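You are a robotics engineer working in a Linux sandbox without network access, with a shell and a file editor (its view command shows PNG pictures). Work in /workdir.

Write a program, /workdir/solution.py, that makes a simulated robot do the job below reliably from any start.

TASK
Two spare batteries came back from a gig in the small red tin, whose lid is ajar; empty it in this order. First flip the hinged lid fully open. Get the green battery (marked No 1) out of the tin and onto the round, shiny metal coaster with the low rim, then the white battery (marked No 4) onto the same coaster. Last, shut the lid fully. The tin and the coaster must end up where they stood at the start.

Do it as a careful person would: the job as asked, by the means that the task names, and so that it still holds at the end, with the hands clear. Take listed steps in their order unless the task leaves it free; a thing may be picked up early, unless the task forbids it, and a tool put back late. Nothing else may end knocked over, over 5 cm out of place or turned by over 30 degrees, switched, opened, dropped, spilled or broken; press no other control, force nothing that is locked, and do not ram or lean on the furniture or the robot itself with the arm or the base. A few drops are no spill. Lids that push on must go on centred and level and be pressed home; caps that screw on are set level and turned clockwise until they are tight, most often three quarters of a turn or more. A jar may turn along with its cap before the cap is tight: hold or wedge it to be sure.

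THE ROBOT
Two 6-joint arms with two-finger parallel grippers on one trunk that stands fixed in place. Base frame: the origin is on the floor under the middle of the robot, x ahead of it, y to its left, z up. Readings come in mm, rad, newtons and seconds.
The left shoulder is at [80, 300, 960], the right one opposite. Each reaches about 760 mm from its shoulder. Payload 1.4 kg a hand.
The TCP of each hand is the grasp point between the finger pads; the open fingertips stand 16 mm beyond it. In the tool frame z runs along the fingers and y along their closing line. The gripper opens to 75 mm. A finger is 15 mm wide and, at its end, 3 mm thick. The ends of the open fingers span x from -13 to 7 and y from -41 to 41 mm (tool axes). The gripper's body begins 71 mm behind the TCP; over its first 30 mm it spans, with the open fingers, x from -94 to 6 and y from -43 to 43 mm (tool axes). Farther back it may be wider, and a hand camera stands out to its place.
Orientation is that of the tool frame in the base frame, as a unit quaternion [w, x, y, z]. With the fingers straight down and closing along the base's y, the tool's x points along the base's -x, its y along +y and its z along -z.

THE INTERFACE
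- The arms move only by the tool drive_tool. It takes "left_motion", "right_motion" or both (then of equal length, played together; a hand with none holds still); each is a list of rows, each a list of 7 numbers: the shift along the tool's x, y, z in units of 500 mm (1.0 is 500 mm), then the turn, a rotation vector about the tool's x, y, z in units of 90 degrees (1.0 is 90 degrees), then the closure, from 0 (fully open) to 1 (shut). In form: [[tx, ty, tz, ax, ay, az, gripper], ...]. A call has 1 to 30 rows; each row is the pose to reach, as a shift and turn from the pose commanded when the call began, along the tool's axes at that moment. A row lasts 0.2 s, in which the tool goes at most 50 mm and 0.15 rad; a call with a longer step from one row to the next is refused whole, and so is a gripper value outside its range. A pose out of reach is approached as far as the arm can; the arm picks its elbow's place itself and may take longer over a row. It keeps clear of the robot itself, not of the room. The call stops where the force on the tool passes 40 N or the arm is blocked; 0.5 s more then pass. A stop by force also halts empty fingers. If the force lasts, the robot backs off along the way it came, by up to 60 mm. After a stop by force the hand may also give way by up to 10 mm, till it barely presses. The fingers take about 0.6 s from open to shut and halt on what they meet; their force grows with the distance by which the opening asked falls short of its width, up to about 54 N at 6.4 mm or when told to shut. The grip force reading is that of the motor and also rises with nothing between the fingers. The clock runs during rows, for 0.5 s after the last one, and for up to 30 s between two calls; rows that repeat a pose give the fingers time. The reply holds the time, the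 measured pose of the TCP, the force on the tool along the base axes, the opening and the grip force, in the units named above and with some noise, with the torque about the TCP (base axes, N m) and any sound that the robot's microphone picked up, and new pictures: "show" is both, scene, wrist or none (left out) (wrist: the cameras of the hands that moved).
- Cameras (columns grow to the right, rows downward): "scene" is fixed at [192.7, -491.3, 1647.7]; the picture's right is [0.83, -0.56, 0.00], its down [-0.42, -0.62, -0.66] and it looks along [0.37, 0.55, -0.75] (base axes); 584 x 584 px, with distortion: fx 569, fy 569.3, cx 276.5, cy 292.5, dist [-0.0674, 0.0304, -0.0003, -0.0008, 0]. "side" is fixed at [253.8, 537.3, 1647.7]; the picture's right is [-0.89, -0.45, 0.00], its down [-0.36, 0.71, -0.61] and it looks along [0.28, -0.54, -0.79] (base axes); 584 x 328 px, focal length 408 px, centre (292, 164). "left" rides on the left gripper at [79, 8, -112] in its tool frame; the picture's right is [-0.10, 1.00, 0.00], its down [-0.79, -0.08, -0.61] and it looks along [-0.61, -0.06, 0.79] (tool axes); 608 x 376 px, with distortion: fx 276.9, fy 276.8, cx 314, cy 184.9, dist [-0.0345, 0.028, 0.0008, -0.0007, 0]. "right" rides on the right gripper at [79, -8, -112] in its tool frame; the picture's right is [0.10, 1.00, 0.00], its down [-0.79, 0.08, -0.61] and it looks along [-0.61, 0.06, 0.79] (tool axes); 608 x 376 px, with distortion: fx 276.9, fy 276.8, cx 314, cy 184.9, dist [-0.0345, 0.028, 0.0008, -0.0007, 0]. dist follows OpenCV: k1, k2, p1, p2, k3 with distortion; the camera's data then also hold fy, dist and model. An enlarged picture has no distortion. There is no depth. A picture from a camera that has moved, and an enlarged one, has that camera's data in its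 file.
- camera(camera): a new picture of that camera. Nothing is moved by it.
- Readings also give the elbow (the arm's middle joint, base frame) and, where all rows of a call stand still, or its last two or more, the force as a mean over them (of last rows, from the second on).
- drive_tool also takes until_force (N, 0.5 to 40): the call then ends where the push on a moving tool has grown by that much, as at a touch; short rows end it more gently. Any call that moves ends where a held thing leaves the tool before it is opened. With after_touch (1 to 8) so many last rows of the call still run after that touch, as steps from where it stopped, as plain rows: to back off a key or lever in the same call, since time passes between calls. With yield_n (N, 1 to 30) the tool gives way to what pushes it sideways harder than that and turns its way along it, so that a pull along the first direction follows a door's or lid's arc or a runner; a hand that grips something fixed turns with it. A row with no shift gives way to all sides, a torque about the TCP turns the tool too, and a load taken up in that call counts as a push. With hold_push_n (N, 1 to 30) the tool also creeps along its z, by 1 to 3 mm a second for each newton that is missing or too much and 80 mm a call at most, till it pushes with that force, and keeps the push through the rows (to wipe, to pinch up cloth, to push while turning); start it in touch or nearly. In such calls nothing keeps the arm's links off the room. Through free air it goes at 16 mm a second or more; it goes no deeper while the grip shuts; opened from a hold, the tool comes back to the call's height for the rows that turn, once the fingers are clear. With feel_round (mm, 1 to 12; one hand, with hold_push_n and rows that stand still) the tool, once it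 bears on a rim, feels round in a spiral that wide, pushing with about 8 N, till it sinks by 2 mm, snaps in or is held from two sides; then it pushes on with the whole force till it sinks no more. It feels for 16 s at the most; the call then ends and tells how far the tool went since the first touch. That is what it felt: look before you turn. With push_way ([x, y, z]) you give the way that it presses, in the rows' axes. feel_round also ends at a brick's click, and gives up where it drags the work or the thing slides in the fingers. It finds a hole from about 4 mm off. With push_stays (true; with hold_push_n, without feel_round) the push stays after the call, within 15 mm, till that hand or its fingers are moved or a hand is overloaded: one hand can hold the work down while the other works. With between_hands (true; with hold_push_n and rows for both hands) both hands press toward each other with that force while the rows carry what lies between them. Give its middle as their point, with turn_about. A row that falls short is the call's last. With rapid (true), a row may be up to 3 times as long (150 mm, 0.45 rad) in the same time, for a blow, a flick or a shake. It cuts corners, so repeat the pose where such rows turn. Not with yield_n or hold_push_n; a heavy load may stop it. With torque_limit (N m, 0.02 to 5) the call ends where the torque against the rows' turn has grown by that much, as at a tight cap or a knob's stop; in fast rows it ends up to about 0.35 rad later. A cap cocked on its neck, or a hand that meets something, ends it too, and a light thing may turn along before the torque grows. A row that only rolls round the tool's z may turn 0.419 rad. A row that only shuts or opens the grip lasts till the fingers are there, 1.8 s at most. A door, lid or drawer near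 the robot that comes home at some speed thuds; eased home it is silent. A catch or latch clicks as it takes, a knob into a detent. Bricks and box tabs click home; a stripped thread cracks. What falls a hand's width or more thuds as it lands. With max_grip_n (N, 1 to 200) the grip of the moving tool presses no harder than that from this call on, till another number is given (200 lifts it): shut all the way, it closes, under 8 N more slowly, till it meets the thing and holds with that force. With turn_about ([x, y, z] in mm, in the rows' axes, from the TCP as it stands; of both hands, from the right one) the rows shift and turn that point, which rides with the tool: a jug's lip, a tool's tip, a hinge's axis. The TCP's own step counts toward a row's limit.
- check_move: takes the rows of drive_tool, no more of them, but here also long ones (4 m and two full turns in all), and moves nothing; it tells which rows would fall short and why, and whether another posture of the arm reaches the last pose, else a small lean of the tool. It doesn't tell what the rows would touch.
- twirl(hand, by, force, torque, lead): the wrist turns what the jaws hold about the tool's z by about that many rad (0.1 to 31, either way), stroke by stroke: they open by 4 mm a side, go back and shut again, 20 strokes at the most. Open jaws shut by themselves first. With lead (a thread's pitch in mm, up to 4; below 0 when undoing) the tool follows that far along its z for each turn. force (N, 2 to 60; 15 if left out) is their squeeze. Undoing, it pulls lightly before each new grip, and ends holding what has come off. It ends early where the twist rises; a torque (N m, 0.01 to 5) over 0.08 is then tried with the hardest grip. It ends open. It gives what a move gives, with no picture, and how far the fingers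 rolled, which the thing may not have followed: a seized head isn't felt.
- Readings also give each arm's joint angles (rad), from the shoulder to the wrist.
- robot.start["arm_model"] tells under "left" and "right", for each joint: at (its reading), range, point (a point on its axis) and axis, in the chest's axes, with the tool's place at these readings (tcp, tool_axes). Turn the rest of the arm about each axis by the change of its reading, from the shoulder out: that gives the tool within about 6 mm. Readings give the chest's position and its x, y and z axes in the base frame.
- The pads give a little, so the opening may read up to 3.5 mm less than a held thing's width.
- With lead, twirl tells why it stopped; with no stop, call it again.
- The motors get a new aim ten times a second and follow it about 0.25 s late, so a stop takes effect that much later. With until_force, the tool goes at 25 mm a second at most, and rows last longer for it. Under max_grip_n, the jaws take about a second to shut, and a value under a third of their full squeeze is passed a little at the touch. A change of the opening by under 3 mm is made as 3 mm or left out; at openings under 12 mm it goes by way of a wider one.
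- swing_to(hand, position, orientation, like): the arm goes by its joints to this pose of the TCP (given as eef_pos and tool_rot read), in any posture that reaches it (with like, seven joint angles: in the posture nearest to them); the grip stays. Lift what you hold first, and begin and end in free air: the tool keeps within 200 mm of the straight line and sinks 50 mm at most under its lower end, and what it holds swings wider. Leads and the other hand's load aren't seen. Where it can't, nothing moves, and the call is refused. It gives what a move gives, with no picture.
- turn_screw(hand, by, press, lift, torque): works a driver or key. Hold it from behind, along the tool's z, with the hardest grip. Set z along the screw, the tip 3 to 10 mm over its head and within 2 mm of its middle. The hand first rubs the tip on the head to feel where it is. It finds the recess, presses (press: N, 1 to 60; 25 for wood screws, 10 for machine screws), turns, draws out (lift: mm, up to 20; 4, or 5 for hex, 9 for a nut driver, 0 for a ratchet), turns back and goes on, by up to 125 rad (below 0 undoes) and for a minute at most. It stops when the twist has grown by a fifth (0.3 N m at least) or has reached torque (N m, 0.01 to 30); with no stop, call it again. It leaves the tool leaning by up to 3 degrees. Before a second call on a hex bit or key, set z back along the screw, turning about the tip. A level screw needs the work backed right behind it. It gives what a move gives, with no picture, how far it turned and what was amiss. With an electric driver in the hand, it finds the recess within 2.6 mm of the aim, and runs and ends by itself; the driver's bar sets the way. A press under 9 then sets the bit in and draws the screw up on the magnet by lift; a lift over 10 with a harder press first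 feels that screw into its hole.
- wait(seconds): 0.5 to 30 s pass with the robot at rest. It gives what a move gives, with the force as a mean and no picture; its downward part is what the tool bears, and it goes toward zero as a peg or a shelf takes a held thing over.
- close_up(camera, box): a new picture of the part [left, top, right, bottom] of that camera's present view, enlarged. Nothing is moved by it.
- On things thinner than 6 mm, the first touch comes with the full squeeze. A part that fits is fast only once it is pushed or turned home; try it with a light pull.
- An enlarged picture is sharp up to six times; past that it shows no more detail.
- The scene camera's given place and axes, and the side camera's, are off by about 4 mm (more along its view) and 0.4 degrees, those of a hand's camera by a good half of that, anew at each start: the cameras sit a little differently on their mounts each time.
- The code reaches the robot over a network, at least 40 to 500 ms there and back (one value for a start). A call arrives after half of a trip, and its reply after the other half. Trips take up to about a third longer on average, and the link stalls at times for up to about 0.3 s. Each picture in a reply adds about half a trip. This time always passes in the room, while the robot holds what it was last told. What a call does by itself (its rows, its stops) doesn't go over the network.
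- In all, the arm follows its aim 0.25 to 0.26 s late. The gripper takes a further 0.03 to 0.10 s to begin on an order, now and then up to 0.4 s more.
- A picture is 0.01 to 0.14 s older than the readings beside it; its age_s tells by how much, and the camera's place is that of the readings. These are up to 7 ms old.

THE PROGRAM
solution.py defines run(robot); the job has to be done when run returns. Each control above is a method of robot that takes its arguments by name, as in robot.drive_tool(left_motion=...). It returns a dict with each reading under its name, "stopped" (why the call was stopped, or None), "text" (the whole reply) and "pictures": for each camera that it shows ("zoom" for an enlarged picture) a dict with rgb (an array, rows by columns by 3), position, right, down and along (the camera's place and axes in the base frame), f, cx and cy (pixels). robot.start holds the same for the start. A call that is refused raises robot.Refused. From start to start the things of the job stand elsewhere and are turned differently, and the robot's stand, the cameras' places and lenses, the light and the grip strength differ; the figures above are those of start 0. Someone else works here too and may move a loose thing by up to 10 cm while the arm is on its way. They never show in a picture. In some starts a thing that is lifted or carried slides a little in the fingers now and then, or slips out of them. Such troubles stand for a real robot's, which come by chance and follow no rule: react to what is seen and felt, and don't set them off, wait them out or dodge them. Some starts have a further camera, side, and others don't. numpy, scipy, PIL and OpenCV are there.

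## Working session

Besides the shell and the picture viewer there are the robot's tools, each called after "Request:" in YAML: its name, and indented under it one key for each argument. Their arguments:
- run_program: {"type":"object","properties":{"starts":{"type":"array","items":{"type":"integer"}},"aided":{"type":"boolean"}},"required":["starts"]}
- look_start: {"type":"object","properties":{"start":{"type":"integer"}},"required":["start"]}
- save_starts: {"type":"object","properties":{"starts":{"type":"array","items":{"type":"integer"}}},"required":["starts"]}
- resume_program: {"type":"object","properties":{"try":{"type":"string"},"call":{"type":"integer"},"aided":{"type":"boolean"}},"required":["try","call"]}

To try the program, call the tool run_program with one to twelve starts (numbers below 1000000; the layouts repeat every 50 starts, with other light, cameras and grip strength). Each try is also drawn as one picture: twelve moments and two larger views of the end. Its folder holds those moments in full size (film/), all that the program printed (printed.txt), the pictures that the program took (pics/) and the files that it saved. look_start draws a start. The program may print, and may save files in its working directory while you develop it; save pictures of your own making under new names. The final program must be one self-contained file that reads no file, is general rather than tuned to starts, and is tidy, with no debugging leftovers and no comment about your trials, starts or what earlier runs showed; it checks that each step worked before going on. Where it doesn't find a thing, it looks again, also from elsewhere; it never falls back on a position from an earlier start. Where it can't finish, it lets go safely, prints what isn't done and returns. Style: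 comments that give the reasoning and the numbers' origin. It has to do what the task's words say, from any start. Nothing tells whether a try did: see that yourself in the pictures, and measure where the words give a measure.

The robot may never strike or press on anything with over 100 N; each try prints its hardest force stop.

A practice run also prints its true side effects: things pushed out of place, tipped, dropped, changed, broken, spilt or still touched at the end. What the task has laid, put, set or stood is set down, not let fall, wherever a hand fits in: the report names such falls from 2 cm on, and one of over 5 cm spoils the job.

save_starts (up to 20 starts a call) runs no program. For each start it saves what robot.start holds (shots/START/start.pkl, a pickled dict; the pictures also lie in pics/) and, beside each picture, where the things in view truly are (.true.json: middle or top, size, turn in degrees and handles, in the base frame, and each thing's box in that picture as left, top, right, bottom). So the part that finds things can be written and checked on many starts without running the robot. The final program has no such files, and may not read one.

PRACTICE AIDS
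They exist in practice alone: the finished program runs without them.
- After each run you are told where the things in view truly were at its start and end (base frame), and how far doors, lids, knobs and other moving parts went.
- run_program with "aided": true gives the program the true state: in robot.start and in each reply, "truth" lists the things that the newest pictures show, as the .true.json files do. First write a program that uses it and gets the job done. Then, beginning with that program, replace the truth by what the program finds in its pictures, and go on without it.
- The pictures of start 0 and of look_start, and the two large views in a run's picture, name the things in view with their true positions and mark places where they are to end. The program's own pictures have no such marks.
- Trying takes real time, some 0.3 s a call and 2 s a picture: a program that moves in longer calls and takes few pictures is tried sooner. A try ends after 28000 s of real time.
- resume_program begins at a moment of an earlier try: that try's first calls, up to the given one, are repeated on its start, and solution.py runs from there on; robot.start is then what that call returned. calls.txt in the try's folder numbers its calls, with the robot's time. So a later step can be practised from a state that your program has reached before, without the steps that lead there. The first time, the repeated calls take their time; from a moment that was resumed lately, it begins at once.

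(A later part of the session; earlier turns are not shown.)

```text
truly, at the start (base frame, mm): pick tin lid middle [621.0, 1.0, 971.0], turned to 29.5 degrees (shut 0.0, open 115.0); rechargeable battery middle [608.0, 10.0, 942.0], turned -90.0 degrees; metal coaster middle [780.0, -126.0, 937.0], turned -148.0 degrees; rechargeable battery middle [633.0, -11.0, 942.0], turned -90.0 degrees; keypad full stop key middle [620.0, 288.0, 946.0], slid to -0.0 (shut 0.0, open 2.0); keypad zero key middle [620.0, 316.0, 946.0], slid to -0.0 (shut 0.0, open 2.0); clear key middle [620.0, 269.0, 946.0], slid to -0.0 (shut 0.0, open 2.0); right arrow key middle [620.0, 349.0, 946.0], slid to -0.0 (shut 0.0, open 2.0); down arrow key middle [620.0, 368.0, 946.0], slid to -0.0 (shut 0.0, open 2.0); left arrow key middle [620.0, 386.0, 946.0], slid to -0.0 (shut 0.0, open 2.0); keypad two key middle [640.0, 306.0, 947.0], slid to -0.0 (shut 0.0, open 2.0); keypad three key middle [640.0, 288.0, 947.0], slid to -0.0 (shut 0.0, open 2.0); keypad one key middle [640.0, 325.0, 947.0], slid to -0.0 (shut 0.0, open 2.0); keypad enter key middle [640.0, 269.0, 947.0], slid to -0.0 (shut 0.0, open 2.0); right control key middle [620.0, 416.0, 946.0], slid to -0.0 (shut 0.0, open 2.0); up arrow key middle [640.0, 368.0, 947.0], slid to -0.0 (shut 0.0, open 2.0)
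truly, at the end (base frame, mm): pick tin lid middle [617.0, -3.0, 954.0], turned to -0.0 degrees (shut 0.0, open 115.0); rechargeable battery middle [769.0, -135.0, 948.0], turned -44.0 degrees; metal coaster middle [780.0, -126.0, 937.0], turned -148.0 degrees; rechargeable battery middle [758.0, -111.0, 948.0], turned -44.0 degrees; keypad full stop key middle [620.0, 288.0, 946.0], slid to -0.0 (shut 0.0, open 2.0); keypad zero key middle [620.0, 316.0, 946.0], slid to -0.0 (shut 0.0, open 2.0); clear key middle [620.0, 269.0, 946.0], slid to -0.0 (shut 0.0, open 2.0); right arrow key middle [620.0, 349.0, 946.0], slid to -0.0 (shut 0.0, open 2.0); down arrow key middle [620.0, 368.0, 946.0], slid to -0.0 (shut 0.0, open 2.0); left arrow key middle [620.0, 386.0, 946.0], slid to -0.0 (shut 0.0, open 2.0); keypad two key middle [640.0, 306.0, 947.0], slid to -0.0 (shut 0.0, open 2.0); keypad three key middle [640.0, 288.0, 947.0], slid to -0.0 (shut 0.0, open 2.0); keypad one key middle [640.0, 325.0, 947.0], slid to -0.0 (shut 0.0, open 2.0); keypad enter key middle [640.0, 269.0, 947.0], slid to -0.0 (shut 0.0, open 2.0); up arrow key middle [640.0, 368.0, 947.0], slid to -0.0 (shut 0.0, open 2.0); right control key middle [620.0, 416.0, 946.0], slid to -0.0 (shut 0.0, open 2.0)
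truly, parts that move: pick tin lid turns from 0 (shut) to 115 (open) degrees: 29.5 at the start, -0 to 115 on the way, -0 at the end; keypad full stop key slides from 0 (shut) to 2 (open) mm: -0 at the start, -0 to -0 on the way, -0 at the end; keypad zero key slides from 0 (shut) to 2 (open) mm: -0 at the start, -0 to -0 on the way, -0 at the end; clear key slides from 0 (shut) to 2 (open) mm: -0 at the start, -0 to -0 on the way, -0 at the end; right arrow key slides from 0 (shut) to 2 (open) mm: -0 at the start, -0 to -0 on the way, -0 at the end; down arrow key slides from 0 (shut) to 2 (open) mm: -0 at the start, -0 to -0 on the way, -0 at the end; left arrow key slides from 0 (shut) to 2 (open) mm: -0 at the start, -0 to -0 on the way, -0 at the end; keypad two key slides from 0 (shut) to 2 (open) mm: -0 at the start, -0 to -0 on the way, -0 at the end
Done: find the tin and the coaster
Done: open the lid
Done: lay the green battery on the coaster
Done: lay the white battery on the coaster
Done: shut the lid
Done: see that both batteries still lie on the coaster

start 922: the program ran to its end; ended at 272 s after 124 calls; force stops 0; side effects: none; picture: runs/081_start922/film.png
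truly, at the start (base frame, mm): pick tin lid middle [521.0, 101.0, 971.0], turned to 29.6 degrees (shut 0.0, open 115.0); rechargeable battery middle [508.0, 110.0, 942.0], turned -90.0 degrees; metal coaster middle [465.0, -43.0, 937.0], turned 122.0 degrees; rechargeable battery middle [533.0, 90.0, 942.0], turned -90.0 degrees; desk up key middle [382.0, -546.0, 887.0], slid to -0.0 (shut 0.0, open 2.0); desk down key middle [382.0, -572.0, 887.0], slid to -0.0 (shut 0.0, open 2.0); clear key middle [520.0, 369.0, 946.0], slid to -0.0 (shut 0.0, open 2.0); keypad full stop key middle [520.0, 388.0, 946.0], slid to -0.0 (shut 0.0, open 2.0); keypad zero key middle [520.0, 416.0, 946.0], slid to -0.0 (shut 0.0, open 2.0); right arrow key middle [520.0, 449.0, 946.0], slid to -0.0 (shut 0.0, open 2.0); down arrow key middle [520.0, 468.0, 946.0], slid to -0.0 (shut 0.0, open 2.0); keypad enter key middle [540.0, 369.0, 947.0], slid to -0.0 (shut 0.0, open 2.0); keypad three key middle [540.0, 388.0, 947.0], slid to -0.0 (shut 0.0, open 2.0); keypad two key middle [540.0, 406.0, 947.0], slid to -0.0 (shut 0.0, open 2.0); left arrow key middle [520.0, 486.0, 946.0], slid to -0.0 (shut 0.0, open 2.0); keypad one key middle [540.0, 425.0, 947.0], slid to -0.0 (shut 0.0, open 2.0)
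truly, at the end (base frame, mm): pick tin lid middle [517.0, 97.0, 954.0], turned to -0.0 degrees (shut 0.0, open 115.0); rechargeable battery middle [467.0, -27.0, 948.0], turned -131.0 degrees; metal coaster middle [465.0, -43.0, 937.0], turned 122.0 degrees; rechargeable battery middle [452.0, -57.0, 948.0], turned -130.0 degrees; clear key middle [520.0, 369.0, 946.0], slid to -0.0 (shut 0.0, open 2.0); keypad full stop key middle [520.0, 388.0, 946.0], slid to -0.0 (shut 0.0, open 2.0); keypad zero key middle [520.0, 416.0, 946.0], slid to -0.0 (shut 0.0, open 2.0); right arrow key middle [520.0, 449.0, 946.0], slid to -0.0 (shut 0.0, open 2.0); down arrow key middle [520.0, 468.0, 946.0], slid to -0.0 (shut 0.0, open 2.0); keypad enter key middle [540.0, 369.0, 947.0], slid to -0.0 (shut 0.0, open 2.0); keypad three key middle [540.0, 388.0, 947.0], slid to -0.0 (shut 0.0, open 2.0); keypad two key middle [540.0, 406.0, 947.0], slid to -0.0 (shut 0.0, open 2.0); keypad one key middle [540.0, 425.0, 947.0], slid to -0.0 (shut 0.0, open 2.0); desk up key middle [382.0, -546.0, 887.0], slid to -0.0 (shut 0.0, open 2.0); left arrow key middle [520.0, 486.0, 946.0], slid to -0.0 (shut 0.0, open 2.0); up arrow key middle [540.0, 468.0, 947.0], slid to -0.0 (shut 0.0, open 2.0)
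truly, parts that move: pick tin lid turns from 0 (shut) to 115 (open) degrees: 29.6 at the start, -0 to 113.8 on the way, -0 at the end; desk up key slides from 0 (shut) to 2 (open) mm: -0 at the start, -0 to -0 on the way, -0 at the end; desk down key slides from 0 (shut) to 2 (open) mm: -0 at the start, -0 to -0 on the way, -0 at the end; clear key slides from 0 (shut) to 2 (open) mm: -0 at the start, -0 to -0 on the way, -0 at the end; keypad full stop key slides from 0 (shut) to 2 (open) mm: -0 at the start, -0 to -0 on the way, -0 at the end; keypad zero key slides from 0 (shut) to 2 (open) mm: -0 at the start, -0 to -0 on the way, -0 at the end; right arrow key slides from 0 (shut) to 2 (open) mm: -0 at the start, -0 to -0 on the way, -0 at the end; down arrow key slides from 0 (shut) to 2 (open) mm: -0 at the start, -0 to -0 on the way, -0 at the end
Done: find the tin and the coaster
Done: open the lid
Done: lay the green battery on the coaster
Done: lay the white battery on the coaster
Done: shut the lid
Done: see that both batteries still lie on the coaster

start 923: the program ran to its end; ended at 495 s after 217 calls; force stops 0; side effects: none; picture: runs/081_start923/film.png
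truly, at the start (base frame, mm): pick tin lid middle [621.0, 1.0, 971.0], turned to 29.6 degrees (shut 0.0, open 115.0); rechargeable battery middle [608.0, 10.0, 942.0], turned -90.0 degrees; metal coaster middle [779.0, -122.0, 937.0], turned -6.0 degrees; rechargeable battery middle [633.0, -10.0, 942.0], turned -90.0 degrees; keypad full stop key middle [620.0, 288.0, 946.0], slid to -0.0 (shut 0.0, open 2.0); keypad zero key middle [620.0, 316.0, 946.0], slid to -0.0 (shut 0.0, open 2.0); clear key middle [620.0, 269.0, 946.0], slid to -0.0 (shut 0.0, open 2.0); right arrow key middle [620.0, 349.0, 946.0], slid to -0.0 (shut 0.0, open 2.0); down arrow key middle [620.0, 368.0, 946.0], slid to -0.0 (shut 0.0, open 2.0); left arrow key middle [620.0, 386.0, 946.0], slid to -0.0 (shut 0.0, open 2.0); keypad two key middle [640.0, 306.0, 947.0], slid to -0.0 (shut 0.0, open 2.0); keypad three key middle [640.0, 288.0, 947.0], slid to -0.0 (shut 0.0, open 2.0); keypad one key middle [640.0, 325.0, 947.0], slid to -0.0 (shut 0.0, open 2.0); keypad enter key middle [640.0, 269.0, 947.0], slid to -0.0 (shut 0.0, open 2.0); right control key middle [620.0, 416.0, 946.0], slid to -0.0 (shut 0.0, open 2.0); up arrow key middle [640.0, 368.0, 947.0], slid to -0.0 (shut 0.0, open 2.0)
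truly, at the end (base frame, mm): pick tin lid middle [613.0, -6.0, 954.0], turned to -0.0 degrees (shut 0.0, open 115.0); rechargeable battery middle [778.0, -140.0, 948.0], turned -61.0 degrees; metal coaster middle [780.0, -121.0, 937.0], turned -7.0 degrees; rechargeable battery middle [763.0, -119.0, 948.0], turned -54.0 degrees; keypad full stop key middle [620.0, 288.0, 946.0], slid to -0.0 (shut 0.0, open 2.0); keypad zero key middle [620.0, 316.0, 946.0], slid to -0.0 (shut 0.0, open 2.0); clear key middle [620.0, 269.0, 946.0], slid to -0.0 (shut 0.0, open 2.0); right arrow key middle [620.0, 349.0, 946.0], slid to -0.0 (shut 0.0, open 2.0); down arrow key middle [620.0, 368.0, 946.0], slid to -0.0 (shut 0.0, open 2.0); left arrow key middle [620.0, 386.0, 946.0], slid to -0.0 (shut 0.0, open 2.0); keypad two key middle [640.0, 306.0, 947.0], slid to -0.0 (shut 0.0, open 2.0); keypad three key middle [640.0, 288.0, 947.0], slid to -0.0 (shut 0.0, open 2.0); keypad one key middle [640.0, 325.0, 947.0], slid to -0.0 (shut 0.0, open 2.0); keypad enter key middle [640.0, 269.0, 947.0], slid to -0.0 (shut 0.0, open 2.0); up arrow key middle [640.0, 368.0, 947.0], slid to -0.0 (shut 0.0, open 2.0); right control key middle [620.0, 416.0, 946.0], slid to -0.0 (shut 0.0, open 2.0)
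truly, parts that move: pick tin lid turns from 0 (shut) to 115 (open) degrees: 29.6 at the start, -0 to 115 on the way, -0 at the end; keypad full stop key slides from 0 (shut) to 2 (open) mm: -0 at the start, -0 to -0 on the way, -0 at the end; keypad zero key slides from 0 (shut) to 2 (open) mm: -0 at the start, -0 to -0 on the way, -0 at the end; clear key slides from 0 (shut) to 2 (open) mm: -0 at the start, -0 to -0 on the way, -0 at the end; right arrow key slides from 0 (shut) to 2 (open) mm: -0 at the start, -0 to -0 on the way, -0 at the end; down arrow key slides from 0 (shut) to 2 (open) mm: -0 at the start, -0 to -0 on the way, -0 at the end; left arrow key slides from 0 (shut) to 2 (open) mm: -0 at the start, -0 to -0 on the way, -0 at the end; keypad two key slides from 0 (shut) to 2 (open) mm: -0 at the start, -0 to -0 on the way, -0 at the end
Done: find the tin and the coaster
Done: open the lid
Done: lay the green battery on the coaster
Trying again: the right arm stopped in row 11 (right hand): the held thing left the tool; the commanded pose is now the measured one
Done: lay the white battery on the coaster
Done: shut the lid
Done: see that both batteries still lie on the coaster
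```

View /workdir/runs/081_start916/film.png

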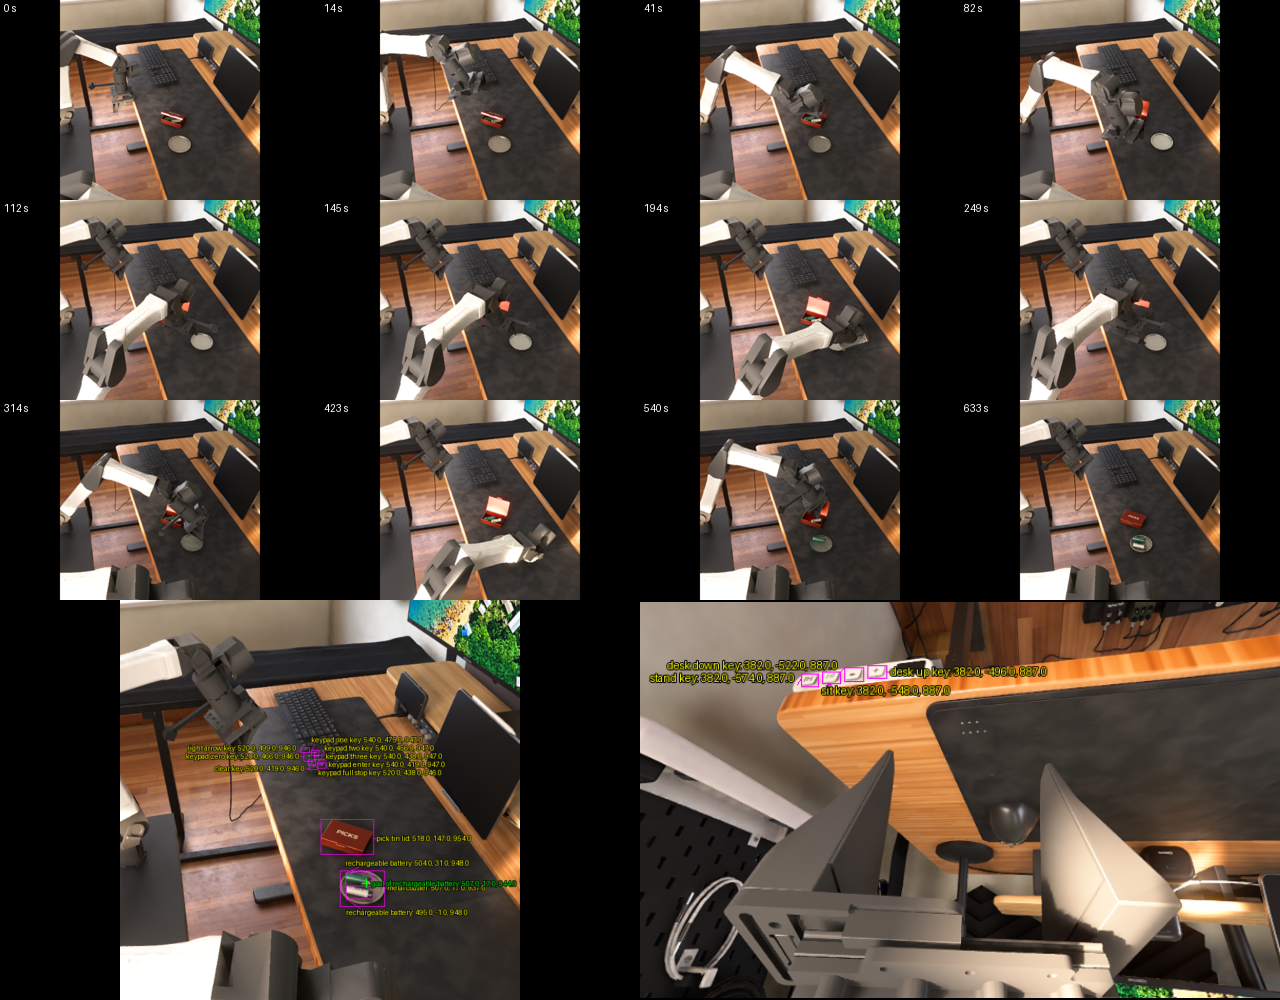

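View /workdir/runs/081_start923/film.png

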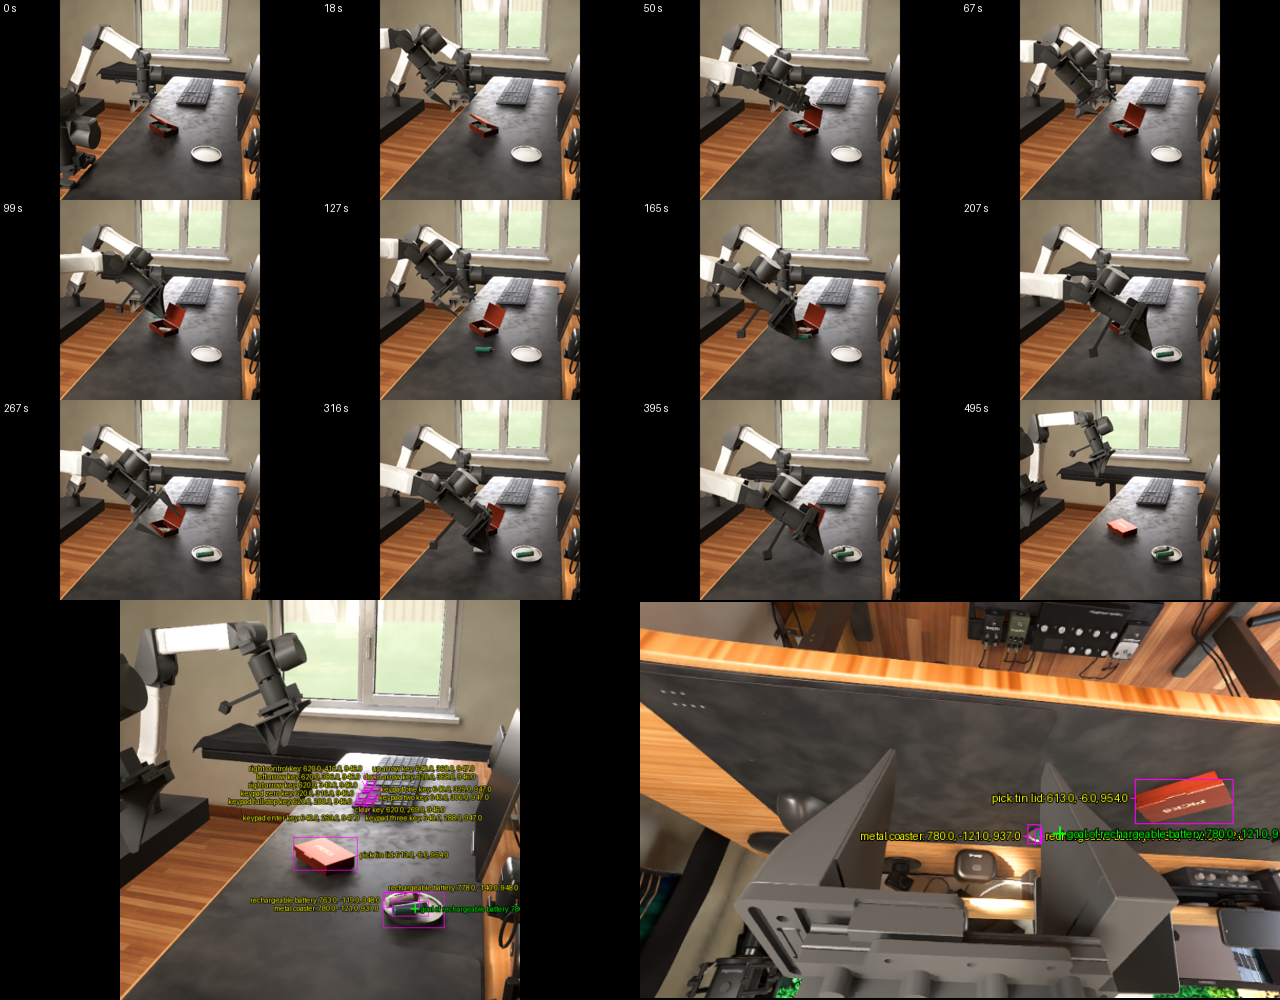

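Request:
run_program:
  starts: [924,925,926,927,928,929,930,931,932,933,934,935]
  aided: false

```text
start 924: the program ran to its end; ended at 283 s after 118 calls; force stops 0; side effects: none; picture: runs/082_start924/film.png
truly, at the start (base frame, mm): pick tin lid middle [571.0, 51.0, 971.0], turned to 29.6 degrees (shut 0.0, open 115.0); rechargeable battery middle [558.0, 60.0, 942.0], turned -90.0 degrees; metal coaster middle [528.0, -96.0, 937.0], turned -156.0 degrees; rechargeable battery middle [583.0, 40.0, 942.0], turned -90.0 degrees; clear key middle [570.0, 319.0, 946.0], slid to -0.0 (shut 0.0, open 2.0); keypad full stop key middle [570.0, 338.0, 946.0], slid to -0.0 (shut 0.0, open 2.0); keypad zero key middle [570.0, 366.0, 946.0], slid to -0.0 (shut 0.0, open 2.0); right arrow key middle [570.0, 399.0, 946.0], slid to -0.0 (shut 0.0, open 2.0); keypad enter key middle [590.0, 319.0, 947.0], slid to -0.0 (shut 0.0, open 2.0); keypad three key middle [590.0, 338.0, 947.0], slid to -0.0 (shut 0.0, open 2.0); down arrow key middle [570.0, 418.0, 946.0], slid to -0.0 (shut 0.0, open 2.0); keypad two key middle [590.0, 356.0, 947.0], slid to -0.0 (shut 0.0, open 2.0); keypad one key middle [590.0, 375.0, 947.0], slid to -0.0 (shut 0.0, open 2.0); left arrow key middle [570.0, 436.0, 946.0], slid to -0.0 (shut 0.0, open 2.0); keypad equals key middle [611.0, 319.0, 948.0], slid to -0.0 (shut 0.0, open 2.0); up arrow key middle [590.0, 418.0, 947.0], slid to -0.0 (shut 0.0, open 2.0)
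truly, at the end (base frame, mm): pick tin lid middle [566.0, 46.0, 954.0], turned to -0.0 degrees (shut 0.0, open 115.0); rechargeable battery middle [531.0, -83.0, 948.0], turned -131.0 degrees; metal coaster middle [528.0, -96.0, 937.0], turned -156.0 degrees; rechargeable battery middle [510.0, -107.0, 948.0], turned -131.0 degrees; clear key middle [570.0, 319.0, 946.0], slid to -0.0 (shut 0.0, open 2.0); keypad full stop key middle [570.0, 338.0, 946.0], slid to -0.0 (shut 0.0, open 2.0); keypad zero key middle [570.0, 366.0, 946.0], slid to -0.0 (shut 0.0, open 2.0); right arrow key middle [570.0, 399.0, 946.0], slid to -0.0 (shut 0.0, open 2.0); keypad enter key middle [590.0, 319.0, 947.0], slid to -0.0 (shut 0.0, open 2.0); keypad three key middle [590.0, 338.0, 947.0], slid to -0.0 (shut 0.0, open 2.0); keypad two key middle [590.0, 356.0, 947.0], slid to -0.0 (shut 0.0, open 2.0); down arrow key middle [570.0, 418.0, 946.0], slid to -0.0 (shut 0.0, open 2.0); keypad one key middle [590.0, 375.0, 947.0], slid to -0.0 (shut 0.0, open 2.0); left arrow key middle [570.0, 436.0, 946.0], slid to -0.0 (shut 0.0, open 2.0); keypad equals key middle [611.0, 319.0, 948.0], slid to -0.0 (shut 0.0, open 2.0); keypad six key middle [611.0, 338.0, 948.0], slid to -0.0 (shut 0.0, open 2.0)
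truly, parts that move: pick tin lid turns from 0 (shut) to 115 (open) degrees: 29.6 at the start, -0 to 114.7 on the way, -0 at the end; clear key slides from 0 (shut) to 2 (open) mm: -0 at the start, -0 to -0 on the way, -0 at the end; keypad full stop key slides from 0 (shut) to 2 (open) mm: -0 at the start, -0 to -0 on the way, -0 at the end; keypad zero key slides from 0 (shut) to 2 (open) mm: -0 at the start, -0 to -0 on the way, -0 at the end; right arrow key slides from 0 (shut) to 2 (open) mm: -0 at the start, -0 to -0 on the way, -0 at the end; keypad enter key slides from 0 (shut) to 2 (open) mm: -0 at the start, -0 to -0 on the way, -0 at the end; keypad three key slides from 0 (shut) to 2 (open) mm: -0 at the start, -0 to -0 on the way, -0 at the end; down arrow key slides from 0 (shut) to 2 (open) mm: -0 at the start, -0 to -0 on the way, -0 at the end
Done: find the tin and the coaster
Done: open the lid
Done: lay the green battery on the coaster
Done: lay the white battery on the coaster
Done: shut the lid
Done: see that both batteries still lie on the coaster

start 925: the program ran to its end; ended at 398 s after 182 calls; force stops 0; side effects: none; picture: runs/082_start925/film.png
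truly, at the start (base frame, mm): pick tin lid middle [571.0, 51.0, 971.0], turned to 29.6 degrees (shut 0.0, open 115.0); rechargeable battery middle [558.0, 60.0, 942.0], turned -90.0 degrees; metal coaster middle [711.0, -79.0, 937.0], turned -25.0 degrees; rechargeable battery middle [583.0, 40.0, 942.0], turned -90.0 degrees; clear key middle [570.0, 319.0, 946.0], slid to -0.0 (shut 0.0, open 2.0); keypad zero key middle [570.0, 366.0, 946.0], slid to -0.0 (shut 0.0, open 2.0); keypad enter key middle [590.0, 319.0, 947.0], slid to -0.0 (shut 0.0, open 2.0); keypad equals key middle [611.0, 319.0, 948.0], slid to -0.0 (shut 0.0, open 2.0); keypad six key middle [611.0, 338.0, 948.0], slid to -0.0 (shut 0.0, open 2.0); right control key middle [570.0, 466.0, 946.0], slid to -0.0 (shut 0.0, open 2.0); keypad plus key middle [632.0, 319.0, 950.0], slid to -0.0 (shut 0.0, open 2.0); mouse pad middle [635.0, -351.0, 934.0], turned -90.0 degrees; keypad nine key middle [632.0, 338.0, 950.0], slid to -0.0 (shut 0.0, open 2.0); menu key middle [570.0, 496.0, 946.0], slid to -0.0 (shut 0.0, open 2.0); right shift key middle [590.0, 476.0, 947.0], slid to -0.0 (shut 0.0, open 2.0); keypad minus key middle [653.0, 319.0, 951.0], slid to -0.0 (shut 0.0, open 2.0)
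truly, at the end (base frame, mm): pick tin lid middle [568.0, 47.0, 954.0], turned to -0.0 degrees (shut 0.0, open 115.0); rechargeable battery middle [701.0, -95.0, 948.0], turned 108.0 degrees; metal coaster middle [711.0, -78.0, 937.0], turned -25.0 degrees; rechargeable battery middle [697.0, -64.0, 948.0], turned -56.0 degrees; clear key middle [570.0, 319.0, 946.0], slid to -0.0 (shut 0.0, open 2.0); keypad full stop key middle [570.0, 338.0, 946.0], slid to -0.0 (shut 0.0, open 2.0); keypad zero key middle [570.0, 366.0, 946.0], slid to -0.0 (shut 0.0, open 2.0); keypad enter key middle [590.0, 319.0, 947.0], slid to -0.0 (shut 0.0, open 2.0); keypad three key middle [590.0, 338.0, 947.0], slid to -0.0 (shut 0.0, open 2.0); keypad two key middle [590.0, 356.0, 947.0], slid to -0.0 (shut 0.0, open 2.0); keypad one key middle [590.0, 375.0, 947.0], slid to -0.0 (shut 0.0, open 2.0); left arrow key middle [570.0, 436.0, 946.0], slid to -0.0 (shut 0.0, open 2.0); keypad equals key middle [611.0, 319.0, 948.0], slid to -0.0 (shut 0.0, open 2.0); keypad six key middle [611.0, 338.0, 948.0], slid to -0.0 (shut 0.0, open 2.0); keypad five key middle [611.0, 356.0, 948.0], slid to -0.0 (shut 0.0, open 2.0); keypad four key middle [611.0, 375.0, 948.0], slid to -0.0 (shut 0.0, open 2.0)
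truly, parts that move: pick tin lid turns from 0 (shut) to 115 (open) degrees: 29.6 at the start, -0 to 113.6 on the way, -0 at the end; clear key slides from 0 (shut) to 2 (open) mm: -0 at the start, -0 to -0 on the way, -0 at the end; keypad zero key slides from 0 (shut) to 2 (open) mm: -0 at the start, -0 to -0 on the way, -0 at the end; keypad enter key slides from 0 (shut) to 2 (open) mm: -0 at the start, -0 to -0 on the way, -0 at the end; keypad equals key slides from 0 (shut) to 2 (open) mm: -0 at the start, -0 to -0 on the way, -0 at the end; keypad six key slides from 0 (shut) to 2 (open) mm: -0 at the start, -0 to -0 on the way, -0 at the end; right control key slides from 0 (shut) to 2 (open) mm: -0 at the start, -0 to -0 on the way, -0 at the end; keypad plus key slides from 0 (shut) to 2 (open) mm: -0 at the start, -0 to -0 on the way, -0 at the end
Done: find the tin and the coaster
Done: open the lid
Trying again: the fingers closed to 0 mm instead of on the green battery
Done: lay the green battery on the coaster
Done: lay the white battery on the coaster
Done: shut the lid
Done: see that both batteries still lie on the coaster

start 926: the program ran to its end; ended at 448 s after 219 calls; force stops 0; side effects: none; picture: runs/082_start926/film.png
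truly, at the start (base frame, mm): pick tin lid middle [621.0, 1.0, 971.0], turned to 29.6 degrees (shut 0.0, open 115.0); rechargeable battery middle [608.0, 10.0, 942.0], turned -90.0 degrees; metal coaster middle [780.0, -130.0, 937.0], turned -59.0 degrees; rechargeable battery middle [633.0, -10.0, 942.0], turned -90.0 degrees; keypad zero key middle [620.0, 316.0, 946.0], slid to -0.0 (shut 0.0, open 2.0); keypad full stop key middle [620.0, 288.0, 946.0], slid to -0.0 (shut 0.0, open 2.0); clear key middle [620.0, 269.0, 946.0], slid to -0.0 (shut 0.0, open 2.0); right arrow key middle [620.0, 349.0, 946.0], slid to -0.0 (shut 0.0, open 2.0); down arrow key middle [620.0, 368.0, 946.0], slid to -0.0 (shut 0.0, open 2.0); left arrow key middle [620.0, 386.0, 946.0], slid to -0.0 (shut 0.0, open 2.0); keypad two key middle [640.0, 306.0, 947.0], slid to -0.0 (shut 0.0, open 2.0); keypad three key middle [640.0, 288.0, 947.0], slid to -0.0 (shut 0.0, open 2.0); keypad one key middle [640.0, 325.0, 947.0], slid to -0.0 (shut 0.0, open 2.0); keypad enter key middle [640.0, 269.0, 947.0], slid to -0.0 (shut 0.0, open 2.0); right control key middle [620.0, 416.0, 946.0], slid to -0.0 (shut 0.0, open 2.0); up arrow key middle [640.0, 368.0, 947.0], slid to -0.0 (shut 0.0, open 2.0)
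truly, at the end (base frame, mm): pick tin lid middle [617.0, -3.0, 954.0], turned to -0.0 degrees (shut 0.0, open 115.0); rechargeable battery middle [774.0, -146.0, 948.0], turned -55.0 degrees; metal coaster middle [781.0, -129.0, 937.0], turned -59.0 degrees; rechargeable battery middle [761.0, -119.0, 948.0], turned -51.0 degrees; keypad zero key middle [620.0, 316.0, 946.0], slid to -0.0 (shut 0.0, open 2.0); keypad full stop key middle [620.0, 288.0, 946.0], slid to -0.0 (shut 0.0, open 2.0); clear key middle [620.0, 269.0, 946.0], slid to -0.0 (shut 0.0, open 2.0); right arrow key middle [620.0, 349.0, 946.0], slid to -0.0 (shut 0.0, open 2.0); down arrow key middle [620.0, 368.0, 946.0], slid to -0.0 (shut 0.0, open 2.0); left arrow key middle [620.0, 386.0, 946.0], slid to -0.0 (shut 0.0, open 2.0); keypad two key middle [640.0, 306.0, 947.0], slid to -0.0 (shut 0.0, open 2.0); keypad three key middle [640.0, 288.0, 947.0], slid to -0.0 (shut 0.0, open 2.0); keypad one key middle [640.0, 325.0, 947.0], slid to -0.0 (shut 0.0, open 2.0); keypad enter key middle [640.0, 269.0, 947.0], slid to -0.0 (shut 0.0, open 2.0); up arrow key middle [640.0, 368.0, 947.0], slid to -0.0 (shut 0.0, open 2.0); right control key middle [620.0, 416.0, 946.0], slid to -0.0 (shut 0.0, open 2.0)
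truly, parts that move: pick tin lid turns from 0 (shut) to 115 (open) degrees: 29.6 at the start, -0 to 115 on the way, -0 at the end; keypad zero key slides from 0 (shut) to 2 (open) mm: -0 at the start, -0 to -0 on the way, -0 at the end; keypad full stop key slides from 0 (shut) to 2 (open) mm: -0 at the start, -0 to -0 on the way, -0 at the end; clear key slides from 0 (shut) to 2 (open) mm: -0 at the start, -0 to -0 on the way, -0 at the end; right arrow key slides from 0 (shut) to 2 (open) mm: -0 at the start, -0 to -0 on the way, -0 at the end; down arrow key slides from 0 (shut) to 2 (open) mm: -0 at the start, -0 to -0 on the way, -0 at the end; left arrow key slides from 0 (shut) to 2 (open) mm: -0 at the start, -0 to -0 on the way, -0 at the end; keypad two key slides from 0 (shut) to 2 (open) mm: -0 at the start, -0 to -0 on the way, -0 at the end
Done: find the tin and the coaster
Done: open the lid
Done: lay the green battery on the coaster
Done: lay the white battery on the coaster
Done: shut the lid
Done: see that both batteries still lie on the coaster

start 927: the program ran to its end; ended at 556 s after 229 calls; force stops 0; side effects: none; picture: runs/082_start927/film.png
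truly, at the start (base frame, mm): pick tin lid middle [571.0, 101.0, 971.0], turned to 29.6 degrees (shut 0.0, open 115.0); rechargeable battery middle [558.0, 110.0, 942.0], turned -90.0 degrees; metal coaster middle [635.0, -40.0, 937.0], turned 17.0 degrees; rechargeable battery middle [583.0, 90.0, 942.0], turned -90.0 degrees; clear key middle [570.0, 369.0, 946.0], slid to -0.0 (shut 0.0, open 2.0); keypad full stop key middle [570.0, 388.0, 946.0], slid to -0.0 (shut 0.0, open 2.0); keypad zero key middle [570.0, 416.0, 946.0], slid to -0.0 (shut 0.0, open 2.0); keypad enter key middle [590.0, 369.0, 947.0], slid to -0.0 (shut 0.0, open 2.0); keypad three key middle [590.0, 388.0, 947.0], slid to -0.0 (shut 0.0, open 2.0); right arrow key middle [570.0, 449.0, 946.0], slid to -0.0 (shut 0.0, open 2.0); keypad two key middle [590.0, 406.0, 947.0], slid to -0.0 (shut 0.0, open 2.0); keypad one key middle [590.0, 425.0, 947.0], slid to -0.0 (shut 0.0, open 2.0); down arrow key middle [570.0, 468.0, 946.0], slid to -0.0 (shut 0.0, open 2.0); keypad equals key middle [611.0, 369.0, 948.0], slid to -0.0 (shut 0.0, open 2.0); keypad six key middle [611.0, 388.0, 948.0], slid to -0.0 (shut 0.0, open 2.0); left arrow key middle [570.0, 486.0, 946.0], slid to -0.0 (shut 0.0, open 2.0)
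truly, at the end (base frame, mm): pick tin lid middle [568.0, 97.0, 954.0], turned to -0.0 degrees (shut 0.0, open 115.0); rechargeable battery middle [625.0, -33.0, 948.0], turned -67.0 degrees; metal coaster middle [635.0, -40.0, 937.0], turned 17.0 degrees; rechargeable battery middle [638.0, -60.0, 948.0], turned 114.0 degrees; clear key middle [570.0, 369.0, 946.0], slid to -0.0 (shut 0.0, open 2.0); keypad full stop key middle [570.0, 388.0, 946.0], slid to -0.0 (shut 0.0, open 2.0); keypad zero key middle [570.0, 416.0, 946.0], slid to -0.0 (shut 0.0, open 2.0); keypad enter key middle [590.0, 369.0, 947.0], slid to -0.0 (shut 0.0, open 2.0); keypad three key middle [590.0, 388.0, 947.0], slid to -0.0 (shut 0.0, open 2.0); keypad two key middle [590.0, 406.0, 947.0], slid to -0.0 (shut 0.0, open 2.0); right arrow key middle [570.0, 449.0, 946.0], slid to -0.0 (shut 0.0, open 2.0); keypad equals key middle [611.0, 369.0, 948.0], slid to -0.0 (shut 0.0, open 2.0); keypad one key middle [590.0, 425.0, 947.0], slid to -0.0 (shut 0.0, open 2.0); keypad six key middle [611.0, 388.0, 948.0], slid to -0.0 (shut 0.0, open 2.0); down arrow key middle [570.0, 468.0, 946.0], slid to -0.0 (shut 0.0, open 2.0); desk up key middle [432.0, -546.0, 887.0], slid to -0.0 (shut 0.0, open 2.0)
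truly, parts that move: pick tin lid turns from 0 (shut) to 115 (open) degrees: 29.6 at the start, -0 to 114.4 on the way, -0 at the end; clear key slides from 0 (shut) to 2 (open) mm: -0 at the start, -0 to -0 on the way, -0 at the end; keypad full stop key slides from 0 (shut) to 2 (open) mm: -0 at the start, -0 to -0 on the way, -0 at the end; keypad zero key slides from 0 (shut) to 2 (open) mm: -0 at the start, -0 to -0 on the way, -0 at the end; keypad enter key slides from 0 (shut) to 2 (open) mm: -0 at the start, -0 to -0 on the way, -0 at the end; keypad three key slides from 0 (shut) to 2 (open) mm: -0 at the start, -0 to -0 on the way, -0 at the end; right arrow key slides from 0 (shut) to 2 (open) mm: -0 at the start, -0 to -0 on the way, -0 at the end; keypad two key slides from 0 (shut) to 2 (open) mm: -0 at the start, -0 to -0 on the way, -0 at the end
Done: find the tin and the coaster
Done: open the lid
Done: lay the green battery on the coaster
Trying again: the fingers closed to 0 mm instead of on the white battery
Done: lay the white battery on the coaster
Done: shut the lid
Done: see that both batteries still lie on the coaster

start 928: the program ran to its end; ended at 300 s after 118 calls; force stops 0; side effects: none; picture: runs/082_start928/film.png
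truly, at the start (base frame, mm): pick tin lid middle [471.0, 51.0, 971.0], turned to 29.6 degrees (shut 0.0, open 115.0); rechargeable battery middle [458.0, 60.0, 942.0], turned -90.0 degrees; metal coaster middle [461.0, -78.0, 937.0], turned -54.0 degrees; rechargeable battery middle [483.0, 40.0, 942.0], turned -90.0 degrees; clear key middle [470.0, 319.0, 946.0], slid to -0.0 (shut 0.0, open 2.0); keypad full stop key middle [470.0, 338.0, 946.0], slid to -0.0 (shut 0.0, open 2.0); keypad zero key middle [470.0, 366.0, 946.0], slid to -0.0 (shut 0.0, open 2.0); keypad enter key middle [490.0, 319.0, 947.0], slid to -0.0 (shut 0.0, open 2.0); keypad three key middle [490.0, 338.0, 947.0], slid to -0.0 (shut 0.0, open 2.0); keypad two key middle [490.0, 356.0, 947.0], slid to -0.0 (shut 0.0, open 2.0); keypad one key middle [490.0, 375.0, 947.0], slid to -0.0 (shut 0.0, open 2.0); desk up key middle [332.0, -596.0, 887.0], slid to -0.0 (shut 0.0, open 2.0); keypad equals key middle [511.0, 319.0, 948.0], slid to -0.0 (shut 0.0, open 2.0); keypad six key middle [511.0, 338.0, 948.0], slid to -0.0 (shut 0.0, open 2.0); keypad five key middle [511.0, 356.0, 948.0], slid to -0.0 (shut 0.0, open 2.0); keypad four key middle [511.0, 375.0, 948.0], slid to -0.0 (shut 0.0, open 2.0)
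truly, at the end (base frame, mm): pick tin lid middle [468.0, 47.0, 954.0], turned to -0.0 degrees (shut 0.0, open 115.0); rechargeable battery middle [468.0, -71.0, 948.0], turned -134.0 degrees; metal coaster middle [461.0, -78.0, 937.0], turned -54.0 degrees; rechargeable battery middle [448.0, -92.0, 948.0], turned -133.0 degrees; clear key middle [470.0, 319.0, 946.0], slid to -0.0 (shut 0.0, open 2.0); keypad full stop key middle [470.0, 338.0, 946.0], slid to -0.0 (shut 0.0, open 2.0); keypad zero key middle [470.0, 366.0, 946.0], slid to -0.0 (shut 0.0, open 2.0); keypad enter key middle [490.0, 319.0, 947.0], slid to -0.0 (shut 0.0, open 2.0); keypad three key middle [490.0, 338.0, 947.0], slid to -0.0 (shut 0.0, open 2.0); keypad two key middle [490.0, 356.0, 947.0], slid to -0.0 (shut 0.0, open 2.0); right arrow key middle [470.0, 399.0, 946.0], slid to -0.0 (shut 0.0, open 2.0); keypad one key middle [490.0, 375.0, 947.0], slid to -0.0 (shut 0.0, open 2.0); keypad equals key middle [511.0, 319.0, 948.0], slid to -0.0 (shut 0.0, open 2.0); keypad six key middle [511.0, 338.0, 948.0], slid to -0.0 (shut 0.0, open 2.0); down arrow key middle [470.0, 418.0, 946.0], slid to -0.0 (shut 0.0, open 2.0); keypad five key middle [511.0, 356.0, 948.0], slid to -0.0 (shut 0.0, open 2.0)
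truly, parts that move: pick tin lid turns from 0 (shut) to 115 (open) degrees: 29.6 at the start, -0 to 114.4 on the way, -0 at the end; clear key slides from 0 (shut) to 2 (open) mm: -0 at the start, -0 to -0 on the way, -0 at the end; keypad full stop key slides from 0 (shut) to 2 (open) mm: -0 at the start, -0 to -0 on the way, -0 at the end; keypad zero key slides from 0 (shut) to 2 (open) mm: -0 at the start, -0 to -0 on the way, -0 at the end; keypad enter key slides from 0 (shut) to 2 (open) mm: -0 at the start, -0 to -0 on the way, -0 at the end; keypad three key slides from 0 (shut) to 2 (open) mm: -0 at the start, -0 to -0 on the way, -0 at the end; keypad two key slides from 0 (shut) to 2 (open) mm: -0 at the start, -0 to -0 on the way, -0 at the end; keypad one key slides from 0 (shut) to 2 (open) mm: -0 at the start, -0 to -0 on the way, -0 at the end
Done: find the tin and the coaster
Done: open the lid
Done: lay the green battery on the coaster
Done: lay the white battery on the coaster
Done: shut the lid
Done: see that both batteries still lie on the coaster

start 929: the program ran to its end; ended at 289 s after 124 calls; force stops 0; side effects: none; picture: runs/082_start929/film.png
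truly, at the start (base frame, mm): pick tin lid middle [521.0, 101.0, 971.0], turned to 29.5 degrees (shut 0.0, open 115.0); rechargeable battery middle [508.0, 111.0, 942.0], turned -90.0 degrees; metal coaster middle [470.0, -39.0, 937.0], turned -41.0 degrees; rechargeable battery middle [533.0, 90.0, 942.0], turned -90.0 degrees; desk up key middle [382.0, -546.0, 887.0], slid to -0.0 (shut 0.0, open 2.0); desk down key middle [382.0, -572.0, 887.0], slid to -0.0 (shut 0.0, open 2.0); clear key middle [520.0, 369.0, 946.0], slid to -0.0 (shut 0.0, open 2.0); keypad full stop key middle [520.0, 388.0, 946.0], slid to -0.0 (shut 0.0, open 2.0); pick tin middle [520.0, 100.0, 943.0], turned -40.0 degrees; keypad enter key middle [540.0, 369.0, 947.0], slid to -0.0 (shut 0.0, open 2.0); keypad zero key middle [520.0, 416.0, 946.0], slid to -0.0 (shut 0.0, open 2.0); keypad three key middle [540.0, 388.0, 947.0], slid to -0.0 (shut 0.0, open 2.0); keypad two key middle [540.0, 406.0, 947.0], slid to -0.0 (shut 0.0, open 2.0); keypad equals key middle [561.0, 369.0, 948.0], slid to -0.0 (shut 0.0, open 2.0); keypad six key middle [561.0, 388.0, 948.0], slid to -0.0 (shut 0.0, open 2.0); right arrow key middle [520.0, 449.0, 946.0], slid to -0.0 (shut 0.0, open 2.0)
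truly, at the end (base frame, mm): pick tin lid middle [517.0, 97.0, 954.0], turned to -0.0 degrees (shut 0.0, open 115.0); rechargeable battery middle [457.0, -46.0, 948.0], turned -130.0 degrees; metal coaster middle [470.0, -39.0, 937.0], turned -41.0 degrees; rechargeable battery middle [474.0, -23.0, 948.0], turned -130.0 degrees; desk up key middle [382.0, -546.0, 887.0], slid to -0.0 (shut 0.0, open 2.0); clear key middle [520.0, 369.0, 946.0], slid to -0.0 (shut 0.0, open 2.0); keypad full stop key middle [520.0, 388.0, 946.0], slid to -0.0 (shut 0.0, open 2.0); desk down key middle [382.0, -572.0, 887.0], slid to -0.0 (shut 0.0, open 2.0); keypad enter key middle [540.0, 369.0, 947.0], slid to -0.0 (shut 0.0, open 2.0); pick tin middle [520.0, 100.0, 943.0], turned -40.0 degrees; keypad three key middle [540.0, 388.0, 947.0], slid to -0.0 (shut 0.0, open 2.0); keypad zero key middle [520.0, 416.0, 946.0], slid to -0.0 (shut 0.0, open 2.0); keypad equals key middle [561.0, 369.0, 948.0], slid to -0.0 (shut 0.0, open 2.0); sit key middle [382.0, -598.0, 887.0], slid to -0.0 (shut 0.0, open 2.0); keypad two key middle [540.0, 406.0, 947.0], slid to -0.0 (shut 0.0, open 2.0); keypad six key middle [561.0, 388.0, 948.0], slid to -0.0 (shut 0.0, open 2.0)
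truly, parts that move: pick tin lid turns from 0 (shut) to 115 (open) degrees: 29.5 at the start, -0 to 115 on the way, -0 at the end; desk up key slides from 0 (shut) to 2 (open) mm: -0 at the start, -0 to -0 on the way, -0 at the end; desk down key slides from 0 (shut) to 2 (open) mm: -0 at the start, -0 to -0 on the way, -0 at the end; clear key slides from 0 (shut) to 2 (open) mm: -0 at the start, -0 to -0 on the way, -0 at the end; keypad full stop key slides from 0 (shut) to 2 (open) mm: -0 at the start, -0 to -0 on the way, -0 at the end; keypad enter key slides from 0 (shut) to 2 (open) mm: -0 at the start, -0 to -0 on the way, -0 at the end; keypad zero key slides from 0 (shut) to 2 (open) mm: -0 at the start, -0 to -0 on the way, -0 at the end; keypad three key slides from 0 (shut) to 2 (open) mm: -0 at the start, -0 to -0 on the way, -0 at the end
Done: find the tin and the coaster
Done: open the lid
Done: lay the green battery on the coaster
Done: lay the white battery on the coaster
Done: shut the lid
Done: see that both batteries still lie on the coaster

start 930: the program ran to its end; ended at 256 s after 112 calls; force stops 0; side effects: none; picture: runs/082_start930/film.png
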